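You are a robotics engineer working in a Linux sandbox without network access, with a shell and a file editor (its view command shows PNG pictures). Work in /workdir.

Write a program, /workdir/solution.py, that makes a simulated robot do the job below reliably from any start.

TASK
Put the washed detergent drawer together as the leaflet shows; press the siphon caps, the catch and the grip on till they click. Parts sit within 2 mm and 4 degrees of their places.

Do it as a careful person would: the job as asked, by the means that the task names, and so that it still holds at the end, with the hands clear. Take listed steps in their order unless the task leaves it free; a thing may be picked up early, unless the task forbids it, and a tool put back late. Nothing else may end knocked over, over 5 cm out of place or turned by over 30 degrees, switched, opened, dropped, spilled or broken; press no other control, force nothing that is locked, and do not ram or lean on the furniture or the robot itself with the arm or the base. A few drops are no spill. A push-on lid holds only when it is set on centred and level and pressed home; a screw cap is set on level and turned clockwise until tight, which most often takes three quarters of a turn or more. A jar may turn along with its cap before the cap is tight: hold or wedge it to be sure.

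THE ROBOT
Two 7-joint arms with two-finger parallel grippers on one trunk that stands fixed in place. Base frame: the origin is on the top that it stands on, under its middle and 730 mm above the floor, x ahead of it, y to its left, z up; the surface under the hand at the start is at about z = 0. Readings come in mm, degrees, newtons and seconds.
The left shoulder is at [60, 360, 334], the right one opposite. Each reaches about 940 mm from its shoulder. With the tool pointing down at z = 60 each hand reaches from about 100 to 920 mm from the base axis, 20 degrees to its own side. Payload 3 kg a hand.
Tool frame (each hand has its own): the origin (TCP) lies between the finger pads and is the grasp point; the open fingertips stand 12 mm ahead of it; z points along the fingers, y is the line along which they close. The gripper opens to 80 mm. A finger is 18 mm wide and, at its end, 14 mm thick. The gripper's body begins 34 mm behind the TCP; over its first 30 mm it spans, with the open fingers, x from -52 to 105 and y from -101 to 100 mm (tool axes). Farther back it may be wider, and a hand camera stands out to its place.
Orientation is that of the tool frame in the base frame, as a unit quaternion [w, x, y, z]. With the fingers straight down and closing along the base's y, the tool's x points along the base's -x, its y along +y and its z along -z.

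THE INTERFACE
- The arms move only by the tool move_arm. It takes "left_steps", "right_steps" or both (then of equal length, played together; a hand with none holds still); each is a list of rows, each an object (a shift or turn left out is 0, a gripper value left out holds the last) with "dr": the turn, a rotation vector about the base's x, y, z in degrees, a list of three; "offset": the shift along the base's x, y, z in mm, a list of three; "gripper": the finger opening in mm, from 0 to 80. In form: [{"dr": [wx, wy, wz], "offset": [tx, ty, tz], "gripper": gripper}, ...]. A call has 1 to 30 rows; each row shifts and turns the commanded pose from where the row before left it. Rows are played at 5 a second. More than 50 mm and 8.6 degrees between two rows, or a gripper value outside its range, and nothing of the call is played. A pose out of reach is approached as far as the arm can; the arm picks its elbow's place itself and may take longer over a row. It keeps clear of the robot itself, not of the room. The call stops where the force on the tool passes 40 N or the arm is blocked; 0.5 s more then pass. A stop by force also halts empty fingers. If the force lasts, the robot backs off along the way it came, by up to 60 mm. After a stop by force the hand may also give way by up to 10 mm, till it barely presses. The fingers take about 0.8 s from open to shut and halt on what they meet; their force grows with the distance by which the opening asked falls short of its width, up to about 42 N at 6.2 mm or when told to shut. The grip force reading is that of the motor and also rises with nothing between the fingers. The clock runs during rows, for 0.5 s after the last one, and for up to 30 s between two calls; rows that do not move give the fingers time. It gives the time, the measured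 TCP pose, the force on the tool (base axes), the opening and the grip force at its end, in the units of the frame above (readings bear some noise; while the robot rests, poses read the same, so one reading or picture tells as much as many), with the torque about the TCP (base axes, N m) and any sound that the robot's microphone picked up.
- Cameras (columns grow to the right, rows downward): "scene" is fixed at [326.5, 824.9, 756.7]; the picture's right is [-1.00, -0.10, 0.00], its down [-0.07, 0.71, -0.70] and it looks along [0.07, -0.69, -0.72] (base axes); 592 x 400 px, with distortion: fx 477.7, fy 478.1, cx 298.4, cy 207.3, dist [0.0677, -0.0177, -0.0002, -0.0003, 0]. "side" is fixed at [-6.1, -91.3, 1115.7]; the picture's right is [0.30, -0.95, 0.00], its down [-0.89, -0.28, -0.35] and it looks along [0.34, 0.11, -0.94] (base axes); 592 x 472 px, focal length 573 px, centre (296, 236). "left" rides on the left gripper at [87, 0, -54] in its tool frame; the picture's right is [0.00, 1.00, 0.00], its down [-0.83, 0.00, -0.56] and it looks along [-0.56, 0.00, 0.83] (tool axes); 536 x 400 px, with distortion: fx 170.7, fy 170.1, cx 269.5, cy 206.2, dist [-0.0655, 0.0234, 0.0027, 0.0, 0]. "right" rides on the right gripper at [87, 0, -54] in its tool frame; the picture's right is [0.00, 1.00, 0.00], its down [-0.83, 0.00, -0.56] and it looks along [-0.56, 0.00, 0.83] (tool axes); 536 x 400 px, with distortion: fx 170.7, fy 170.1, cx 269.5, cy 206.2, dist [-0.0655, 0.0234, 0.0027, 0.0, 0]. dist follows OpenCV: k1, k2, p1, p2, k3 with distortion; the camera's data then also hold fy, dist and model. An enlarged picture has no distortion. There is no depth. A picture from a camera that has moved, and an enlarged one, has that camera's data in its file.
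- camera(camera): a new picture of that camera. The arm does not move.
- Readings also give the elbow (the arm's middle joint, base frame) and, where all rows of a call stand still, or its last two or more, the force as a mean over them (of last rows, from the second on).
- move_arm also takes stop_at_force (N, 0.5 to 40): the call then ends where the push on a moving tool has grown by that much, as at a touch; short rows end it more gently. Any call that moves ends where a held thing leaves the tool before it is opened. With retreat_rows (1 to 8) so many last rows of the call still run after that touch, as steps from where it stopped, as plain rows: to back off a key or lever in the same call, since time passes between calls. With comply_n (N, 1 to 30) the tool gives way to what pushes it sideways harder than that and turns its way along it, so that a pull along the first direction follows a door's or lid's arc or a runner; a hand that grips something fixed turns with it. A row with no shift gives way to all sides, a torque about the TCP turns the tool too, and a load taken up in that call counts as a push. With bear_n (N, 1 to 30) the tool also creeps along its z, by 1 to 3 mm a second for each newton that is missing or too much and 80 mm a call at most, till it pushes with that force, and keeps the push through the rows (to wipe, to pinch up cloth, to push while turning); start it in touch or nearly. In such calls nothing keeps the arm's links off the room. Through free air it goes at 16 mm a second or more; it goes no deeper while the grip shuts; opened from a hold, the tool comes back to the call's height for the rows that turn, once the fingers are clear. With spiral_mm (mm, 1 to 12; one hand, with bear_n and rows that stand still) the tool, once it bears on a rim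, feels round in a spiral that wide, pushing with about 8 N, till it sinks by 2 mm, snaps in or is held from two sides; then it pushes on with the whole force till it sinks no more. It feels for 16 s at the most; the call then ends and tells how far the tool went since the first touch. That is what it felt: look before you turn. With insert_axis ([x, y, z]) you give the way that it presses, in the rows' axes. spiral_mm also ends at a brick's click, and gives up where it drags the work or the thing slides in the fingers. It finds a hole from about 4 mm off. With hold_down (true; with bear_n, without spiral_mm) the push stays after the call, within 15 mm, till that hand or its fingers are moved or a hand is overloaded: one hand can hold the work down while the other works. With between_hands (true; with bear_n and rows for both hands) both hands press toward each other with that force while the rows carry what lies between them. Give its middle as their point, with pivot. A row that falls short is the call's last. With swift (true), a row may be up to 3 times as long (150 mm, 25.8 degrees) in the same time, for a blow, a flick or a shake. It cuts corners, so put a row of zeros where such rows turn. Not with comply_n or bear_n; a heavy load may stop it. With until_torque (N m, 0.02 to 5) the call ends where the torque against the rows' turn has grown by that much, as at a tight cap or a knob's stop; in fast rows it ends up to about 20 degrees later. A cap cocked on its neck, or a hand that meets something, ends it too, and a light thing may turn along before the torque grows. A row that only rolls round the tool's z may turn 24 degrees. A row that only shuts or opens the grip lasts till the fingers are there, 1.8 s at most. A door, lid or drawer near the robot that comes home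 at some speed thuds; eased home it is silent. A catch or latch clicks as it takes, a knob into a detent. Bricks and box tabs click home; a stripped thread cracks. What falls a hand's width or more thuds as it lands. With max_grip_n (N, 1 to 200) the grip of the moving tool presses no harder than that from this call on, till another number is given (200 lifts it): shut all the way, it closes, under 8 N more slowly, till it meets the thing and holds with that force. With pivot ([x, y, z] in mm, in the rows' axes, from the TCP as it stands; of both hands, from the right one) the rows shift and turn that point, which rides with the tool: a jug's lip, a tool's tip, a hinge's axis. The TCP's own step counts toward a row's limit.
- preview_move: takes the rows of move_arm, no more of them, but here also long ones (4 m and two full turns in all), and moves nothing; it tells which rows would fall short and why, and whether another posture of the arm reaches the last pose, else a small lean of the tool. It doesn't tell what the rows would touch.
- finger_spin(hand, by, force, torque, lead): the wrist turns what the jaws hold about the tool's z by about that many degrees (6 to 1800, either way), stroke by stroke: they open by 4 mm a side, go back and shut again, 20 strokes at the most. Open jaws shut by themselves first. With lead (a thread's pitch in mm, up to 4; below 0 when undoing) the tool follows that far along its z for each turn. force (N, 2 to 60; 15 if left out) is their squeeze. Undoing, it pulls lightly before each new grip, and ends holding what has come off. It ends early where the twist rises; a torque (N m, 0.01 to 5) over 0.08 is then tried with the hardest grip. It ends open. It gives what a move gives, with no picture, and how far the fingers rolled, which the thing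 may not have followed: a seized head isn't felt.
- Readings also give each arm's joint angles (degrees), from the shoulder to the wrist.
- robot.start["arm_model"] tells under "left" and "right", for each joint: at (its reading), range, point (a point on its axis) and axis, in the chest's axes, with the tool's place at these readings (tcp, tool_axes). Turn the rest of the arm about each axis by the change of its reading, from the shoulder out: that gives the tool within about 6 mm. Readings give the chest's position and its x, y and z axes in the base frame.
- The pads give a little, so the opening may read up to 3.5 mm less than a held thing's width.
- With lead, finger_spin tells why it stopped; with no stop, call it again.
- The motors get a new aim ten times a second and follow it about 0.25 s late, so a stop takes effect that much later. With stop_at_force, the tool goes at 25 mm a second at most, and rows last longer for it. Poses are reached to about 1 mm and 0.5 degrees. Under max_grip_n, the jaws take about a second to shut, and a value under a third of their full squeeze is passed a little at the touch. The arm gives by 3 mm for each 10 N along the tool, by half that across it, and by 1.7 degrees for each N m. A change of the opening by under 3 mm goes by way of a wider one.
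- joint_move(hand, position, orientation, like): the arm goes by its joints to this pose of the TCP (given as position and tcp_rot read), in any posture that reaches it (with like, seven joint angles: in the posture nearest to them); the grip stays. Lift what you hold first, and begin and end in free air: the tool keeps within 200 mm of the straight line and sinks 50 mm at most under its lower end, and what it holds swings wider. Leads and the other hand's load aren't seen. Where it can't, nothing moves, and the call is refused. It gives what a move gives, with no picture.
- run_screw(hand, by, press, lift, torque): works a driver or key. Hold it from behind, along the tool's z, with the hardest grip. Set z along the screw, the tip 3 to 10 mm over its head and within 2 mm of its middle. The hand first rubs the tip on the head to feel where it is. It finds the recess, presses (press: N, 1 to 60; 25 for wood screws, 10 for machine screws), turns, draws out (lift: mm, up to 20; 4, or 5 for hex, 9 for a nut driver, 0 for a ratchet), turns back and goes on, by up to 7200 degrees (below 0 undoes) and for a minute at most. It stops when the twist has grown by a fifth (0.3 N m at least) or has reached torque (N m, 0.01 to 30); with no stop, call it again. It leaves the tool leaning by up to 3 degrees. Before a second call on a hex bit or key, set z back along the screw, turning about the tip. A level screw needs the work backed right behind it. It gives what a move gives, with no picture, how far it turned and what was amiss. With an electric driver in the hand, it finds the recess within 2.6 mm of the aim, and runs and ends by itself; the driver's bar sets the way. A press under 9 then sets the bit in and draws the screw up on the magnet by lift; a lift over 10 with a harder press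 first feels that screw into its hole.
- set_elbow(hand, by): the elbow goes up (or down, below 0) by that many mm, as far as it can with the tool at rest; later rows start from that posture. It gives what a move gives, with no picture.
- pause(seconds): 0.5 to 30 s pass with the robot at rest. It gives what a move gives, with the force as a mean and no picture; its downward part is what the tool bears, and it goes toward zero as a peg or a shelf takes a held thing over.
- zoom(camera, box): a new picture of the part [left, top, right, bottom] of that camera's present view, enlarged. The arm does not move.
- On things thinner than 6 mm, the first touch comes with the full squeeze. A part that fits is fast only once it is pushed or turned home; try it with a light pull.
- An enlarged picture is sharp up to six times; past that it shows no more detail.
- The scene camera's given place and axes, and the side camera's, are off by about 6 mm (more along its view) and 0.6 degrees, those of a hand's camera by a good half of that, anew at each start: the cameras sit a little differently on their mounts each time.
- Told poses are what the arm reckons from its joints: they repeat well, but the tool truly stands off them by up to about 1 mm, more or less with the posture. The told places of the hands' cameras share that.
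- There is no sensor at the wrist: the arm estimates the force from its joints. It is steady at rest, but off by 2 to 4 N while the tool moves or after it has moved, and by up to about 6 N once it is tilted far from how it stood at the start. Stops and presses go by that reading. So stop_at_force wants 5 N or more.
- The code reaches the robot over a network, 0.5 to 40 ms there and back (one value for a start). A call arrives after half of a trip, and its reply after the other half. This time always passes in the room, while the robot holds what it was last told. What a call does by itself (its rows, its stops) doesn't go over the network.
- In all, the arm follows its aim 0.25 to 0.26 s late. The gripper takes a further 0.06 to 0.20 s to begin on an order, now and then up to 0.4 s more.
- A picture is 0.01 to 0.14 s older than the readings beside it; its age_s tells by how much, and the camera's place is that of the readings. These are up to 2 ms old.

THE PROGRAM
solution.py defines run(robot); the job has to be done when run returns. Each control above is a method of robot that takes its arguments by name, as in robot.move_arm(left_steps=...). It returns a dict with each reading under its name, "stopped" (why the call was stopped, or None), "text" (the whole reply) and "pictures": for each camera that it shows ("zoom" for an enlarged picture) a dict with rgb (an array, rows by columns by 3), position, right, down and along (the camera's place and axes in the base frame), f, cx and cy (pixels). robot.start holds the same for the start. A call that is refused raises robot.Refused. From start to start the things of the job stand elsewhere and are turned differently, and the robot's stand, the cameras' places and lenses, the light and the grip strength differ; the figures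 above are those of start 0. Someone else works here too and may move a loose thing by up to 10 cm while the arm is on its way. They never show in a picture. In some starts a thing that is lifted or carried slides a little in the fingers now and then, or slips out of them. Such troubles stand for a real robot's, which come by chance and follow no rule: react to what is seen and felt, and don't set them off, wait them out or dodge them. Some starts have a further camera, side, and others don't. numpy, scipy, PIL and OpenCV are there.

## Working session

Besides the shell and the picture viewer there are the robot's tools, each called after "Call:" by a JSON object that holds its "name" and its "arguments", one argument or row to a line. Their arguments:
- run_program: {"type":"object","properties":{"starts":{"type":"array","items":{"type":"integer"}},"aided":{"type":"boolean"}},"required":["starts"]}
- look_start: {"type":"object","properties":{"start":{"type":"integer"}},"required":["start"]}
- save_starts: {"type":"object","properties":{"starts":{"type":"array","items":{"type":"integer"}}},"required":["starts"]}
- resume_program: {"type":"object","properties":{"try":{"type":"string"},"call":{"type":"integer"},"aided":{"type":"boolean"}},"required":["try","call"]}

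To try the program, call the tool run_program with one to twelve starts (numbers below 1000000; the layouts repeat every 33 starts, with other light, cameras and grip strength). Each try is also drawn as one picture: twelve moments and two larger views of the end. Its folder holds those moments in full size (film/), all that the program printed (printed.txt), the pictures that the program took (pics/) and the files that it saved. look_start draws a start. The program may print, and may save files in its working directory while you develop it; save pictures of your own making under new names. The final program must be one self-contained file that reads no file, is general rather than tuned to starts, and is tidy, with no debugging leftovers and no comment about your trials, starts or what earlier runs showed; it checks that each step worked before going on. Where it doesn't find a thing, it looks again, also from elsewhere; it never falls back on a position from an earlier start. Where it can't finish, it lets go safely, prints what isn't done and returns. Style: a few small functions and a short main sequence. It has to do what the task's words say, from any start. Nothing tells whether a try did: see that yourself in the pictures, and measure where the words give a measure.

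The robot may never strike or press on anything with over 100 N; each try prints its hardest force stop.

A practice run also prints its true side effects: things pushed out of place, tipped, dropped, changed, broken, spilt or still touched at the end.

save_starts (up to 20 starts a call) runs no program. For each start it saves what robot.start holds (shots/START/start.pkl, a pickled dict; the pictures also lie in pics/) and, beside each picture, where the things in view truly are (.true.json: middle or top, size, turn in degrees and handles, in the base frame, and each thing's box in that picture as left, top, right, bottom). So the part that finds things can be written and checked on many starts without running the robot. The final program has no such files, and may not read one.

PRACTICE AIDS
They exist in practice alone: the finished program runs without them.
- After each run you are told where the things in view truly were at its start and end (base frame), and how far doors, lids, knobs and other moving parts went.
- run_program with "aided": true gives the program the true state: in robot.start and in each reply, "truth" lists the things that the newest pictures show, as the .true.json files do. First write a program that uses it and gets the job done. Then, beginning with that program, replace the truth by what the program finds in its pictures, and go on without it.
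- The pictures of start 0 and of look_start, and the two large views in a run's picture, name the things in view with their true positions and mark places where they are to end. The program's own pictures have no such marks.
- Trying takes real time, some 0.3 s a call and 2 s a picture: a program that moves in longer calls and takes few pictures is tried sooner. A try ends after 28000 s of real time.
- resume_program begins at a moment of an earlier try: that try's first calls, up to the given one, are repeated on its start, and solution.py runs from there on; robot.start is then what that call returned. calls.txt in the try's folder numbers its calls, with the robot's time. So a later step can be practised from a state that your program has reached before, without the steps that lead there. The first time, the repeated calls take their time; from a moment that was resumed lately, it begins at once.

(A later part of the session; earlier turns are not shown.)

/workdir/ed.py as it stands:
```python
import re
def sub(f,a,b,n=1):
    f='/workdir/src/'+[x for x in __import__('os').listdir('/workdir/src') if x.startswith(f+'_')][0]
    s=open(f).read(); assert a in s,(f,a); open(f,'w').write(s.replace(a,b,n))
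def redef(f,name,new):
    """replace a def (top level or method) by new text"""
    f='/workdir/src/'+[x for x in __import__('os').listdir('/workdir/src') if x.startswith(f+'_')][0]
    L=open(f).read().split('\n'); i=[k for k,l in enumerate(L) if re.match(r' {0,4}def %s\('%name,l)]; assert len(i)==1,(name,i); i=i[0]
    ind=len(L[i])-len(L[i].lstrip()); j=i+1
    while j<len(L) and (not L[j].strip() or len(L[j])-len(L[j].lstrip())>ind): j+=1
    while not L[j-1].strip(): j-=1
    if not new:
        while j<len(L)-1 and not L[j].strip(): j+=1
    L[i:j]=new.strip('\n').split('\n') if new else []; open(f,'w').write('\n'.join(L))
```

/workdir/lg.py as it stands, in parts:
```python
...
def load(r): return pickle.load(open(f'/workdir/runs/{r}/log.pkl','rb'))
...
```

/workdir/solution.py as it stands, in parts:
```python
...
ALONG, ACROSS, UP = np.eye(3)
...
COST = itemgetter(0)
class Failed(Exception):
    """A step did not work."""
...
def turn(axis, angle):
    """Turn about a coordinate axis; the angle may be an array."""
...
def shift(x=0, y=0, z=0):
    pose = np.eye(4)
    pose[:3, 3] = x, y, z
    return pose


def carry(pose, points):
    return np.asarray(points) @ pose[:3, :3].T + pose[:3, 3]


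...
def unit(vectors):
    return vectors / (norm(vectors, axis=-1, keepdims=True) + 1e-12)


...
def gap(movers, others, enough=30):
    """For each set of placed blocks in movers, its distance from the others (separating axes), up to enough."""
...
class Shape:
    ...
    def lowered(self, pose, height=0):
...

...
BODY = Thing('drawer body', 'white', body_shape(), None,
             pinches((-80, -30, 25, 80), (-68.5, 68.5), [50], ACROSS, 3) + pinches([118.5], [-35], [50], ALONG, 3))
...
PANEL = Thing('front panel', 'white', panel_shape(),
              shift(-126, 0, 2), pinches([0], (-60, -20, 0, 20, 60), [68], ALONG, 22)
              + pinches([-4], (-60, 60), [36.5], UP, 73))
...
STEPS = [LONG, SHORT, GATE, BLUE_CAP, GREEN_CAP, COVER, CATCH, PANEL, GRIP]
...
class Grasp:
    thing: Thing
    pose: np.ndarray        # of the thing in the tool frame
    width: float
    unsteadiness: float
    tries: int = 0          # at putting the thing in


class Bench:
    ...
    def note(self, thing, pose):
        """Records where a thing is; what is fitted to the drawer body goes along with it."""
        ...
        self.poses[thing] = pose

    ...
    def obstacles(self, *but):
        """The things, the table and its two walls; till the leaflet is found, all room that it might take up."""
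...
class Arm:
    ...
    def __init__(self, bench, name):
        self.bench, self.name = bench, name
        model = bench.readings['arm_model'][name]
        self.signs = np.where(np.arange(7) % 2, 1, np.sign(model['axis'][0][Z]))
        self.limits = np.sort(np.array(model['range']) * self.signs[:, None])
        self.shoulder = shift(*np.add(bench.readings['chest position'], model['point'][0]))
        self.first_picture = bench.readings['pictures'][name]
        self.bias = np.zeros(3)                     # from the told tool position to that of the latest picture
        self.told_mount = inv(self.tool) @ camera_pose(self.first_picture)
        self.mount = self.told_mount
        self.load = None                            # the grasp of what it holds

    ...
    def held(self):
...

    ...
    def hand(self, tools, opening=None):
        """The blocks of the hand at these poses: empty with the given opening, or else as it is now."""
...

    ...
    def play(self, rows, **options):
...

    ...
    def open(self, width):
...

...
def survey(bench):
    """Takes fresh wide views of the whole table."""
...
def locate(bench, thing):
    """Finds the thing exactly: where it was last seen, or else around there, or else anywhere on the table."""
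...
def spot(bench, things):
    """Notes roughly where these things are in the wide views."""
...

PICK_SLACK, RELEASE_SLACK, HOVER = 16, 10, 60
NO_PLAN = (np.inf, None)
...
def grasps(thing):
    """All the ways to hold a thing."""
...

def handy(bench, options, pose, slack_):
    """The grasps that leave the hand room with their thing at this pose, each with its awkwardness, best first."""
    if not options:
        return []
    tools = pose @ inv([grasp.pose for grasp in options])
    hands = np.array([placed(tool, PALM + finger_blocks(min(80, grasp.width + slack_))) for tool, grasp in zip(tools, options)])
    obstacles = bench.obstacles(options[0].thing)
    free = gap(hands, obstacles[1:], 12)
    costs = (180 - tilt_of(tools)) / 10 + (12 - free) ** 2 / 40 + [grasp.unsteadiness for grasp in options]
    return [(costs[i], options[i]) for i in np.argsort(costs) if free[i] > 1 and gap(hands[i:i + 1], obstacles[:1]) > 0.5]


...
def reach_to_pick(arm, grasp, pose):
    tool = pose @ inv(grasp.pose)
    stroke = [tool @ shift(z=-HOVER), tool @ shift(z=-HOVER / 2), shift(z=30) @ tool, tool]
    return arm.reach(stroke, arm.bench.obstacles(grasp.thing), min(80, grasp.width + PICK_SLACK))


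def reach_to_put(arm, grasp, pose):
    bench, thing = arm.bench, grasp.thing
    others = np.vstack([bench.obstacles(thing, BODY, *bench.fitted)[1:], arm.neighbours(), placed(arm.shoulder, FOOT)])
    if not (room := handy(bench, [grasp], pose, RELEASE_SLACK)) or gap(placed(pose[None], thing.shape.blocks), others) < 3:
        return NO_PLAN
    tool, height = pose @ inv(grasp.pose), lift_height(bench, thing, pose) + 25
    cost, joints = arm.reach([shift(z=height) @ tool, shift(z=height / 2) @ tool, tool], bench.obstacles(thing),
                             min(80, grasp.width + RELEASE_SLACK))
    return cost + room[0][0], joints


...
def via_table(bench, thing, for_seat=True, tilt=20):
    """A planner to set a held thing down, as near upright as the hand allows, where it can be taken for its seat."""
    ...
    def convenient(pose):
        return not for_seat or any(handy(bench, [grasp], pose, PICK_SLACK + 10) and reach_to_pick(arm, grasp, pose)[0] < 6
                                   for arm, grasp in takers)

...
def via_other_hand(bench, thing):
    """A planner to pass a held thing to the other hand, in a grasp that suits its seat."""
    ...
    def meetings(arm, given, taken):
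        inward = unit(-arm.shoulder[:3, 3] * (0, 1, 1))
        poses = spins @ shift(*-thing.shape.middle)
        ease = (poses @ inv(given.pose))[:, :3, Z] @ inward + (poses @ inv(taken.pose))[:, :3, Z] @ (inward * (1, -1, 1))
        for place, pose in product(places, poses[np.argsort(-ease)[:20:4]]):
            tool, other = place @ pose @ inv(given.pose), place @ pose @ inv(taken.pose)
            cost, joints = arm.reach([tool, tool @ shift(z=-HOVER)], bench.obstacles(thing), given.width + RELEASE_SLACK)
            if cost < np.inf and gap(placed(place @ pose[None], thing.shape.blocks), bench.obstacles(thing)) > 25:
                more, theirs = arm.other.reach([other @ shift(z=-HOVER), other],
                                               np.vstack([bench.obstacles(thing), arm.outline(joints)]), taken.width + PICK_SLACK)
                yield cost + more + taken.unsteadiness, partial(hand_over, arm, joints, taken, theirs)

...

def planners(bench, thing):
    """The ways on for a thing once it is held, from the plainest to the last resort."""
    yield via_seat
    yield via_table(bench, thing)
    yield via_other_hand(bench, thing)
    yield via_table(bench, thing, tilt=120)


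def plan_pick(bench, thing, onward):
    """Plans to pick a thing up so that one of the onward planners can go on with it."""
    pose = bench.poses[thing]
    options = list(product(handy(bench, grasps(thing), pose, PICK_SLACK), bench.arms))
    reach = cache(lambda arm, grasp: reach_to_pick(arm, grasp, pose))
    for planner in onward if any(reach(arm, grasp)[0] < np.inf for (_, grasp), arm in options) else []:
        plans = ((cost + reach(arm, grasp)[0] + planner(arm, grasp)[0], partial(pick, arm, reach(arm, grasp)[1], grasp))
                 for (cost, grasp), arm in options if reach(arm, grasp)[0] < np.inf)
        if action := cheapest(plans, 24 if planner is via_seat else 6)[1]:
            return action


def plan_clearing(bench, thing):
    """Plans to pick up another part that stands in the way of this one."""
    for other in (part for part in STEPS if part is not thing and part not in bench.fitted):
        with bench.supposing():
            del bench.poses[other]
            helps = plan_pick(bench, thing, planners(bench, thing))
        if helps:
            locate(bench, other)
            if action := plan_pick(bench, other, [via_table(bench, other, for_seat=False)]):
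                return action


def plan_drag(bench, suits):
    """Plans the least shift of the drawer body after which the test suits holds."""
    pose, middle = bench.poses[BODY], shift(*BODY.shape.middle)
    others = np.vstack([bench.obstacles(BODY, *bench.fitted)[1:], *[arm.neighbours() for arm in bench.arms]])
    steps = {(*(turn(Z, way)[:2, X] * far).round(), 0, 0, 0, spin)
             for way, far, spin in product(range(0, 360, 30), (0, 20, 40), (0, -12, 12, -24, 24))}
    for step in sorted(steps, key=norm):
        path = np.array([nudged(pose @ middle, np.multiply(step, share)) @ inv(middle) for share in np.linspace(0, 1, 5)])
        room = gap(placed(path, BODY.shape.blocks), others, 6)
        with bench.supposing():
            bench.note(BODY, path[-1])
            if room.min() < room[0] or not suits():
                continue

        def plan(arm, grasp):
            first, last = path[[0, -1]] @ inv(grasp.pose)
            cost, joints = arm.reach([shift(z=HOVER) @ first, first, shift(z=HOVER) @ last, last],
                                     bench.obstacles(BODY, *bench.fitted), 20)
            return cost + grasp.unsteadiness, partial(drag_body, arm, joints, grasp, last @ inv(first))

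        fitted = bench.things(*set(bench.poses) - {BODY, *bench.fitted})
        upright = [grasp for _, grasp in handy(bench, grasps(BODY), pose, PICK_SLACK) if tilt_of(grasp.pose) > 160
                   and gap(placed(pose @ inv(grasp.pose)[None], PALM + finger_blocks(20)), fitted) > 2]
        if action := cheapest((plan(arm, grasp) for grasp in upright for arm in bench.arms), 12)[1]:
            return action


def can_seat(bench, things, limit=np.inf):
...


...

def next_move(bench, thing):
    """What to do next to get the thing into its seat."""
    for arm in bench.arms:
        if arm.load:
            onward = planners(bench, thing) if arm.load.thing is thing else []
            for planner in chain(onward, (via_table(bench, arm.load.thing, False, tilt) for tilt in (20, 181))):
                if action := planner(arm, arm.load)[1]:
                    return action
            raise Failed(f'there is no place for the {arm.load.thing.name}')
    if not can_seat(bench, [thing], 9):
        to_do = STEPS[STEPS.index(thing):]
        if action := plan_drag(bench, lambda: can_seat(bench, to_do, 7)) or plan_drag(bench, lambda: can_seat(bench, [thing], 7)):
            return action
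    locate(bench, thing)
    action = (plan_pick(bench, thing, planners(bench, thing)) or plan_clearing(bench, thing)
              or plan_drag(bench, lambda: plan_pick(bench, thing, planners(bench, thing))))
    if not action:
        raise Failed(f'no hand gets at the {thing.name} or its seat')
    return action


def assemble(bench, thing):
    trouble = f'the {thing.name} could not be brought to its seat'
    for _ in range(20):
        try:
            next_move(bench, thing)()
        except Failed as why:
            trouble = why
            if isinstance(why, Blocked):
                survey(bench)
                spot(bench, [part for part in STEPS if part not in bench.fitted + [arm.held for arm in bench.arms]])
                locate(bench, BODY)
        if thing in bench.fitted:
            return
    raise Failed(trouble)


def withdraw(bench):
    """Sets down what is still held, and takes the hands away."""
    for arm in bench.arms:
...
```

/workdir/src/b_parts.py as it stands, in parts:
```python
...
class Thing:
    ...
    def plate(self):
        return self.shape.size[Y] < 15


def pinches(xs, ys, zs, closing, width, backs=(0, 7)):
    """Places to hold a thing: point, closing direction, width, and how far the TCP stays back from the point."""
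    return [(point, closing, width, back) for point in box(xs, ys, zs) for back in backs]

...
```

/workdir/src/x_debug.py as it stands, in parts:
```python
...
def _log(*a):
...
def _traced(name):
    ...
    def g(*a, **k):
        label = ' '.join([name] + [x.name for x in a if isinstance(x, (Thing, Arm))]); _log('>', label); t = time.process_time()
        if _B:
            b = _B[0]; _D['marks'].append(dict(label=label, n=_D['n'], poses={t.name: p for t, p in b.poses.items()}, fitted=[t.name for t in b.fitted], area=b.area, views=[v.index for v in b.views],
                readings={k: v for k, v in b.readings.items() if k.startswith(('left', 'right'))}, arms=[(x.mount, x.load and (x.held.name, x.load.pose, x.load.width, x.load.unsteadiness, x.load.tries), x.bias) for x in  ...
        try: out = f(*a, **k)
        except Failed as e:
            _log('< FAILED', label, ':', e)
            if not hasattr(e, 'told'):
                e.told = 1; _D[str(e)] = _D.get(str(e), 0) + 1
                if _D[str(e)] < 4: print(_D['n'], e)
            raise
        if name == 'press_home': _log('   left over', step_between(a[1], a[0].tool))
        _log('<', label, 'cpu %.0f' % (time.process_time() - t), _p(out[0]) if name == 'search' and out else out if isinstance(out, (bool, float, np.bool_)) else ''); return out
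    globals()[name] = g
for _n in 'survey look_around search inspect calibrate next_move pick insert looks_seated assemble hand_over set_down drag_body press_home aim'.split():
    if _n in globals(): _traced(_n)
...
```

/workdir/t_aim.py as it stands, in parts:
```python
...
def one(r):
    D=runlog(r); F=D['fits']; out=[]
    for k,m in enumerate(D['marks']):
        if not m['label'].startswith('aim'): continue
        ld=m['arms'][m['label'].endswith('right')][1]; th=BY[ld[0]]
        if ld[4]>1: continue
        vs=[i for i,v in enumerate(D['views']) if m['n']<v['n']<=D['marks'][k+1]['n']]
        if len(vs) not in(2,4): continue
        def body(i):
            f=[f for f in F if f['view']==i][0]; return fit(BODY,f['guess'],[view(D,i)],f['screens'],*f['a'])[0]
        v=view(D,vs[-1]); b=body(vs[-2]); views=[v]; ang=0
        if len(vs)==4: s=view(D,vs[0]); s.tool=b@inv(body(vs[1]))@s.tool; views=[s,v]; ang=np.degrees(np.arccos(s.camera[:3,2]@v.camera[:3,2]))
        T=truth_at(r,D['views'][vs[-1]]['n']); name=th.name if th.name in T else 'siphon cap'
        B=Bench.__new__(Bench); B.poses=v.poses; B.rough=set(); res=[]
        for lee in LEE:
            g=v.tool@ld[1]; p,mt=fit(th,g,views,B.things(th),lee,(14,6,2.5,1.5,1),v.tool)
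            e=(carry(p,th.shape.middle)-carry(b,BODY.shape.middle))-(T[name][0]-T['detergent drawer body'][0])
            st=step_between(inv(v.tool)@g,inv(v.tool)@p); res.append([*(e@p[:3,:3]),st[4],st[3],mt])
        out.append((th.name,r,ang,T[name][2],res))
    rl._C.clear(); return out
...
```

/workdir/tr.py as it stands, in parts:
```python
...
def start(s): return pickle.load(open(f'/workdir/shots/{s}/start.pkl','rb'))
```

```bash
cd /workdir && cat > e1.py <<'E'
from ed import *
sub('b',"        return self.shape.size[Y] < 15\n","        return self.shape.size[Y] < 15\n\n    @property\n    def stands(self):\n        return self.shape.size[Y] > 5\n")
sub('d',"    tries: int = 0          # at putting the thing in\n","""    slack: float = 16       # how much wider than the thing the fingers open to take it
    tries: int = 0          # at putting the thing in

    def opening(self, slack_=None):
        return min(80, self.width + (slack_ or self.slack))
""")
sub('g',"PICK_SLACK, RELEASE_SLACK, HOVER = 16, 10, 60","TIGHT_SLACK, RELEASE_SLACK, WIDE_SLACK, HOVER = 6, 10, 26, 60")
sub('g',"def handy(bench, options, pose, slack_):","def handy(bench, options, pose, slack_=None):")
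sub('g',"min(80, grasp.width + slack_)","grasp.opening(slack_)")
sub('g',"min(80, grasp.width + PICK_SLACK)","grasp.opening()")
sub('g',"min(80, grasp.width + RELEASE_SLACK)","grasp.opening(RELEASE_SLACK)")
sub('g',"PICK_SLACK + 10","WIDE_SLACK")
sub('g',"given.width + RELEASE_SLACK","given.opening(RELEASE_SLACK)",2)
sub('g',"taken.width + PICK_SLACK","taken.opening()",2)
sub('g',"grasps(BODY), pose, PICK_SLACK)","grasps(BODY), pose)")
sub('h',"grasp.width + PICK_SLACK","grasp.opening()",2)
redef('g','planners','''
def planners(bench, thing):
    """The ways on for a thing once it is held, plainest first."""
    yield via_seat
    if thing.stands:
        yield via_table(bench, thing)
    yield via_other_hand(bench, thing)
    if thing.stands:
        yield via_table(bench, thing, tilt=120)


def anywhere(bench, thing):
    """The ways to set a held thing down wherever there is room."""
    return (via_table(bench, thing, for_seat=False, tilt=tilt) for tilt in (20 if thing.stands else 0, 181))
''')
sub('g',"def plan_pick(bench, thing, onward):","def plan_pick(bench, thing, onward, tight=False):")
sub('g',"    options = list(product(handy(bench, grasps(thing), pose, PICK_SLACK), bench.arms))","""    options = [replace(grasp, slack=TIGHT_SLACK) if tight else grasp for grasp in grasps(thing)]
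    options = list(product(handy(bench, options, pose), bench.arms))""")
sub('g',"    for other in (part for part in STEPS if part is not thing and part not in bench.fitted):\n","""    loose = [(norm((bench.poses[part] - bench.poses[thing])[:2, 3]), part) for part in STEPS if part not in bench.fitted + [thing]]
    for other in (part for distance, part in sorted(loose, key=COST) if distance < 300):
""")
sub('g',"plan_pick(bench, other, [via_table(bench, other, for_seat=False)])","plan_pick(bench, other, islice(anywhere(bench, other), 1))")
redef('h','next_move','''
def next_move(bench, thing):
    """What to do next to get the thing into its seat."""
    for arm in bench.arms:
        if arm.load:
            for planner in chain(planners(bench, thing) if arm.held is thing else [], anywhere(bench, arm.held)):
                if action := planner(arm, arm.load)[1]:
                    return action
            raise Failed(f'there is no place for the {arm.held.name}')
    if not can_seat(bench, [thing], 9):
        to_do = STEPS[STEPS.index(thing):]
        if action := plan_drag(bench, lambda: can_seat(bench, to_do, 7)) or plan_drag(bench, lambda: can_seat(bench, [thing], 7)):
            return action
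    locate(bench, thing)
    action = (plan_pick(bench, thing, planners(bench, thing))
              or plan_clearing(bench, thing)
              or plan_pick(bench, thing, planners(bench, thing), tight=True)
              or plan_drag(bench, lambda: plan_pick(bench, thing, [via_seat]))
              or plan_pick(bench, thing, anywhere(bench, thing), tight=True)
              or plan_drag(bench, lambda: plan_pick(bench, thing, anywhere(bench, thing), tight=True)))
    if not action:
        raise Failed(f'no hand gets at the {thing.name} or its seat')
    return action
''')
redef('h','assemble','''
def assemble(bench, thing):
    troubles = [f'the {thing.name} could not be brought to its seat']
    for _ in range(25):
        try:
            next_move(bench, thing)()
        except Failed as why:
            troubles.append(str(why))
            if troubles.count(str(why)) > 5:
                break
            if isinstance(why, Blocked):
                survey(bench)
                spot(bench, [part for part in STEPS if part not in bench.fitted + [thing] + [arm.held for arm in bench.arms]])
                locate(bench, BODY)
        if thing in bench.fitted:
            return
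    raise Failed(troubles[-1])
''')
sub('x',"x.load.unsteadiness, x.load.tries)","x.load.unsteadiness, x.load.slack, x.load.tries)")
E
python3 e1.py; sed -i 's/if ld\[4\]>1/if ld[-1]>1/' t_aim.py
cat > src/y_chaos.py <<'E'


# ================================================================ practice only: drop things on purpose
_dropped, _pick, _assemble = {}, pick, assemble
def pick(arm, joints, grasp):
    _pick(arm, joints, grasp); th = grasp.thing; b = arm.bench
    rnd = np.random.default_rng(int(abs(b.robot.start['left_position'][0]) * 10 + b.robot.start['pictures']['left']['f'] * 100) + STEPS.index(th))
    if th in _dropped or rnd.uniform() > (0.7 if th.plate else 0.5): return
    _dropped[th] = 1
    way = carry(turn(Z, rnd.uniform(-60, 60)), unit((b.poses[BODY] - arm.tool)[:3, 3] * (1, 1, 0))) * 22 + (0, 0, rnd.uniform(0, 20))
    way = way if gap(arm.hand(np.array([shift(*way * k) @ arm.tool for k in (1, 2, 3, 4)])), b.obstacles(th)).min() > 5 else UP * 15
    rows = [{'offset': way.tolist(), 'dr': rnd.normal(0, 2, 3).clip(-4, 4).tolist()} for k in range(4)]; rows[rnd.integers(1, 3)]['gripper'] = min(80, grasp.width + 14)
    arm.load = None; arm.play(rows); _log('CHAOS', th.name); arm.open(80)
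    b.note(th, th.shape.lowered(arm.tool @ grasp.pose)); raise Failed('chaos ' + th.name)
def assemble(bench, thing):
    try: _assemble(bench, thing)
    except Failed as e:
        print('GAVE UP', thing.name); withdraw(bench)
        if thing is PANEL: raise
E
cat > build.sh <<'E'
#!/bin/sh
# build.sh -> final program; build.sh debug -> with the practice log; build.sh chaos -> also drops things on purpose
cd /workdir; cat src/[a-h]_*.py $( [ -n "$1" ] && echo src/x_debug.py ) $( [ "$1" = chaos ] && echo src/y_chaos.py ) > solution.py; python3 -m py_compile solution.py && wc -l solution.py
E
./build.sh chaos; (timeout 570 python3 t_plan.py 0 2 4 6 8 10 12 14 16 18 20 22 24 26 28 30 32 > p0.txt 2>&1 &  timeout 570 python3 t_plan.py 1 3 5 7 9 11 13 15 17 19 21 23 25 27 29 31 > p1.txt 2>&1; wait); sort -n p0.txt p1.txt
```

```text
1636 solution.py
0  | l0 | l0 | l0 | r0 | cap drag[-3. -0. 12.] l0 | cov r0 NOROUTE | l0 | r0 | l0 143s
1  | r0 | l0 | r15 | l0 | r0 | l0 | cat r15 down(catch 225,-100 t0) r0 | r0 | r0 34s
2  | r0 | r0 | r15 | r0 | l0 | r0 | r15 | pan drag[-3.  0. 12.] r0 | r0 48s
3  | r0 | r0 | r0 | cap r15 down(n cap 200,25 t0) r0 | l0 | cov r0 NOROUTE | cat l30 down(catch 600,425 t0) l0 | r0 | l0 118s
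4  | div l0 over(100,-22) | l0 | l45 | cap r0 down(panel 475,-375 t0) r45 down(n cap 275,-475 t0) r0 | l0 | r0 | r0 | r15 | gri l0 down( grip 300,-175 t0) r15 126s
5  | r0 | l0 | l0 | l0 | r0 | l0 | l0 | l0 | l0 28s
6  | l0 | r0 | r0 | r0 | r0 | r0 | l0 | r0 | r0 25s
7  | r0 | r0 | r0 | r0 | r0 | r15 | r0 | r0 | r0 29s
8  | div l15 down(vider 350,-425 t0) r0 | l0 | l0 | l0 | r0 | r0 | r0 | r0 | l0 81s
9  | r0 | r0 | r0 | r0 | r15 | l0 | cat l0 down(catch 250,-250 t0) l0 | r0 | r0 29s
10  | r0 | r0 | r0 | l0 | l0 | cov r0 down(panel 475,-475 t0) r0 | r0 | r0 | l0 30s
12  | r0 | r0 | r0 | l0 | l0 | l0 | cat l0 down(catch 250,-225 t0) l0 | r0 | r0 35s
14  | r0 | r0 | r0 | r0 | r0 | l0 | l0 | r0 | l0 24s
16  | l0 | r0 | r0 | l0 | l0 | l0 | l15 | r0 | r0 28s
```

```bash
cd /workdir && ls && wc -l src/*.py && cat build.sh
```

```text
__pycache__
body1.pkl
body2.pkl
build.sh
cols.pkl
ds.py
e1.py
ed.py
fake.py
feel.sh
geo.py
ko.py
ko2.py
ko3.py
ko4.py
lg.py
lg.sh
m_body.py
m_body2.py
m_body3.py
m_left.py
m_right.py
m_under.py
meas.py
mont.py
mounts.pkl
p0.txt
p1.txt
pics
poses.pkl
rl.py
runs
shots
solution.py
src
src_old1
src_run010
src_run011
start0
t_aim.py
t_arm.py
t_bias.py
t_col.py
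t_find.py
t_fit.py
t_fit2.py
t_fit3.py
t_leaf.py
t_map.py
t_plan.py
t_res.py
t_res2.py
t_s.py
t_why.py
tr.py
   247 src/a_geometry.py
    93 src/b_parts.py
    79 src/c_arm.py
   325 src/d_motion.py
   173 src/e_vision.py
   184 src/f_finding.py
   210 src/g_planning.py
   240 src/h_handling.py
   163 src/old_handling.py
    17 src/p1.py
    41 src/p2.py
    18 src/p3.py
    22 src/p4.py
    21 src/p5.py
    58 src/probe_base.py
    49 src/x_collect.py
    66 src/x_debug.py
    19 src/y_chaos.py
  2025 total
#!/bin/sh
# build.sh -> final program; build.sh debug -> with the practice log; build.sh chaos -> also drops things on purpose
cd /workdir; cat src/[a-h]_*.py $( [ -n "$1" ] && echo src/x_debug.py ) $( [ "$1" = chaos ] && echo src/y_chaos.py ) > solution.py; python3 -m py_compile solution.py && wc -l solution.py
```

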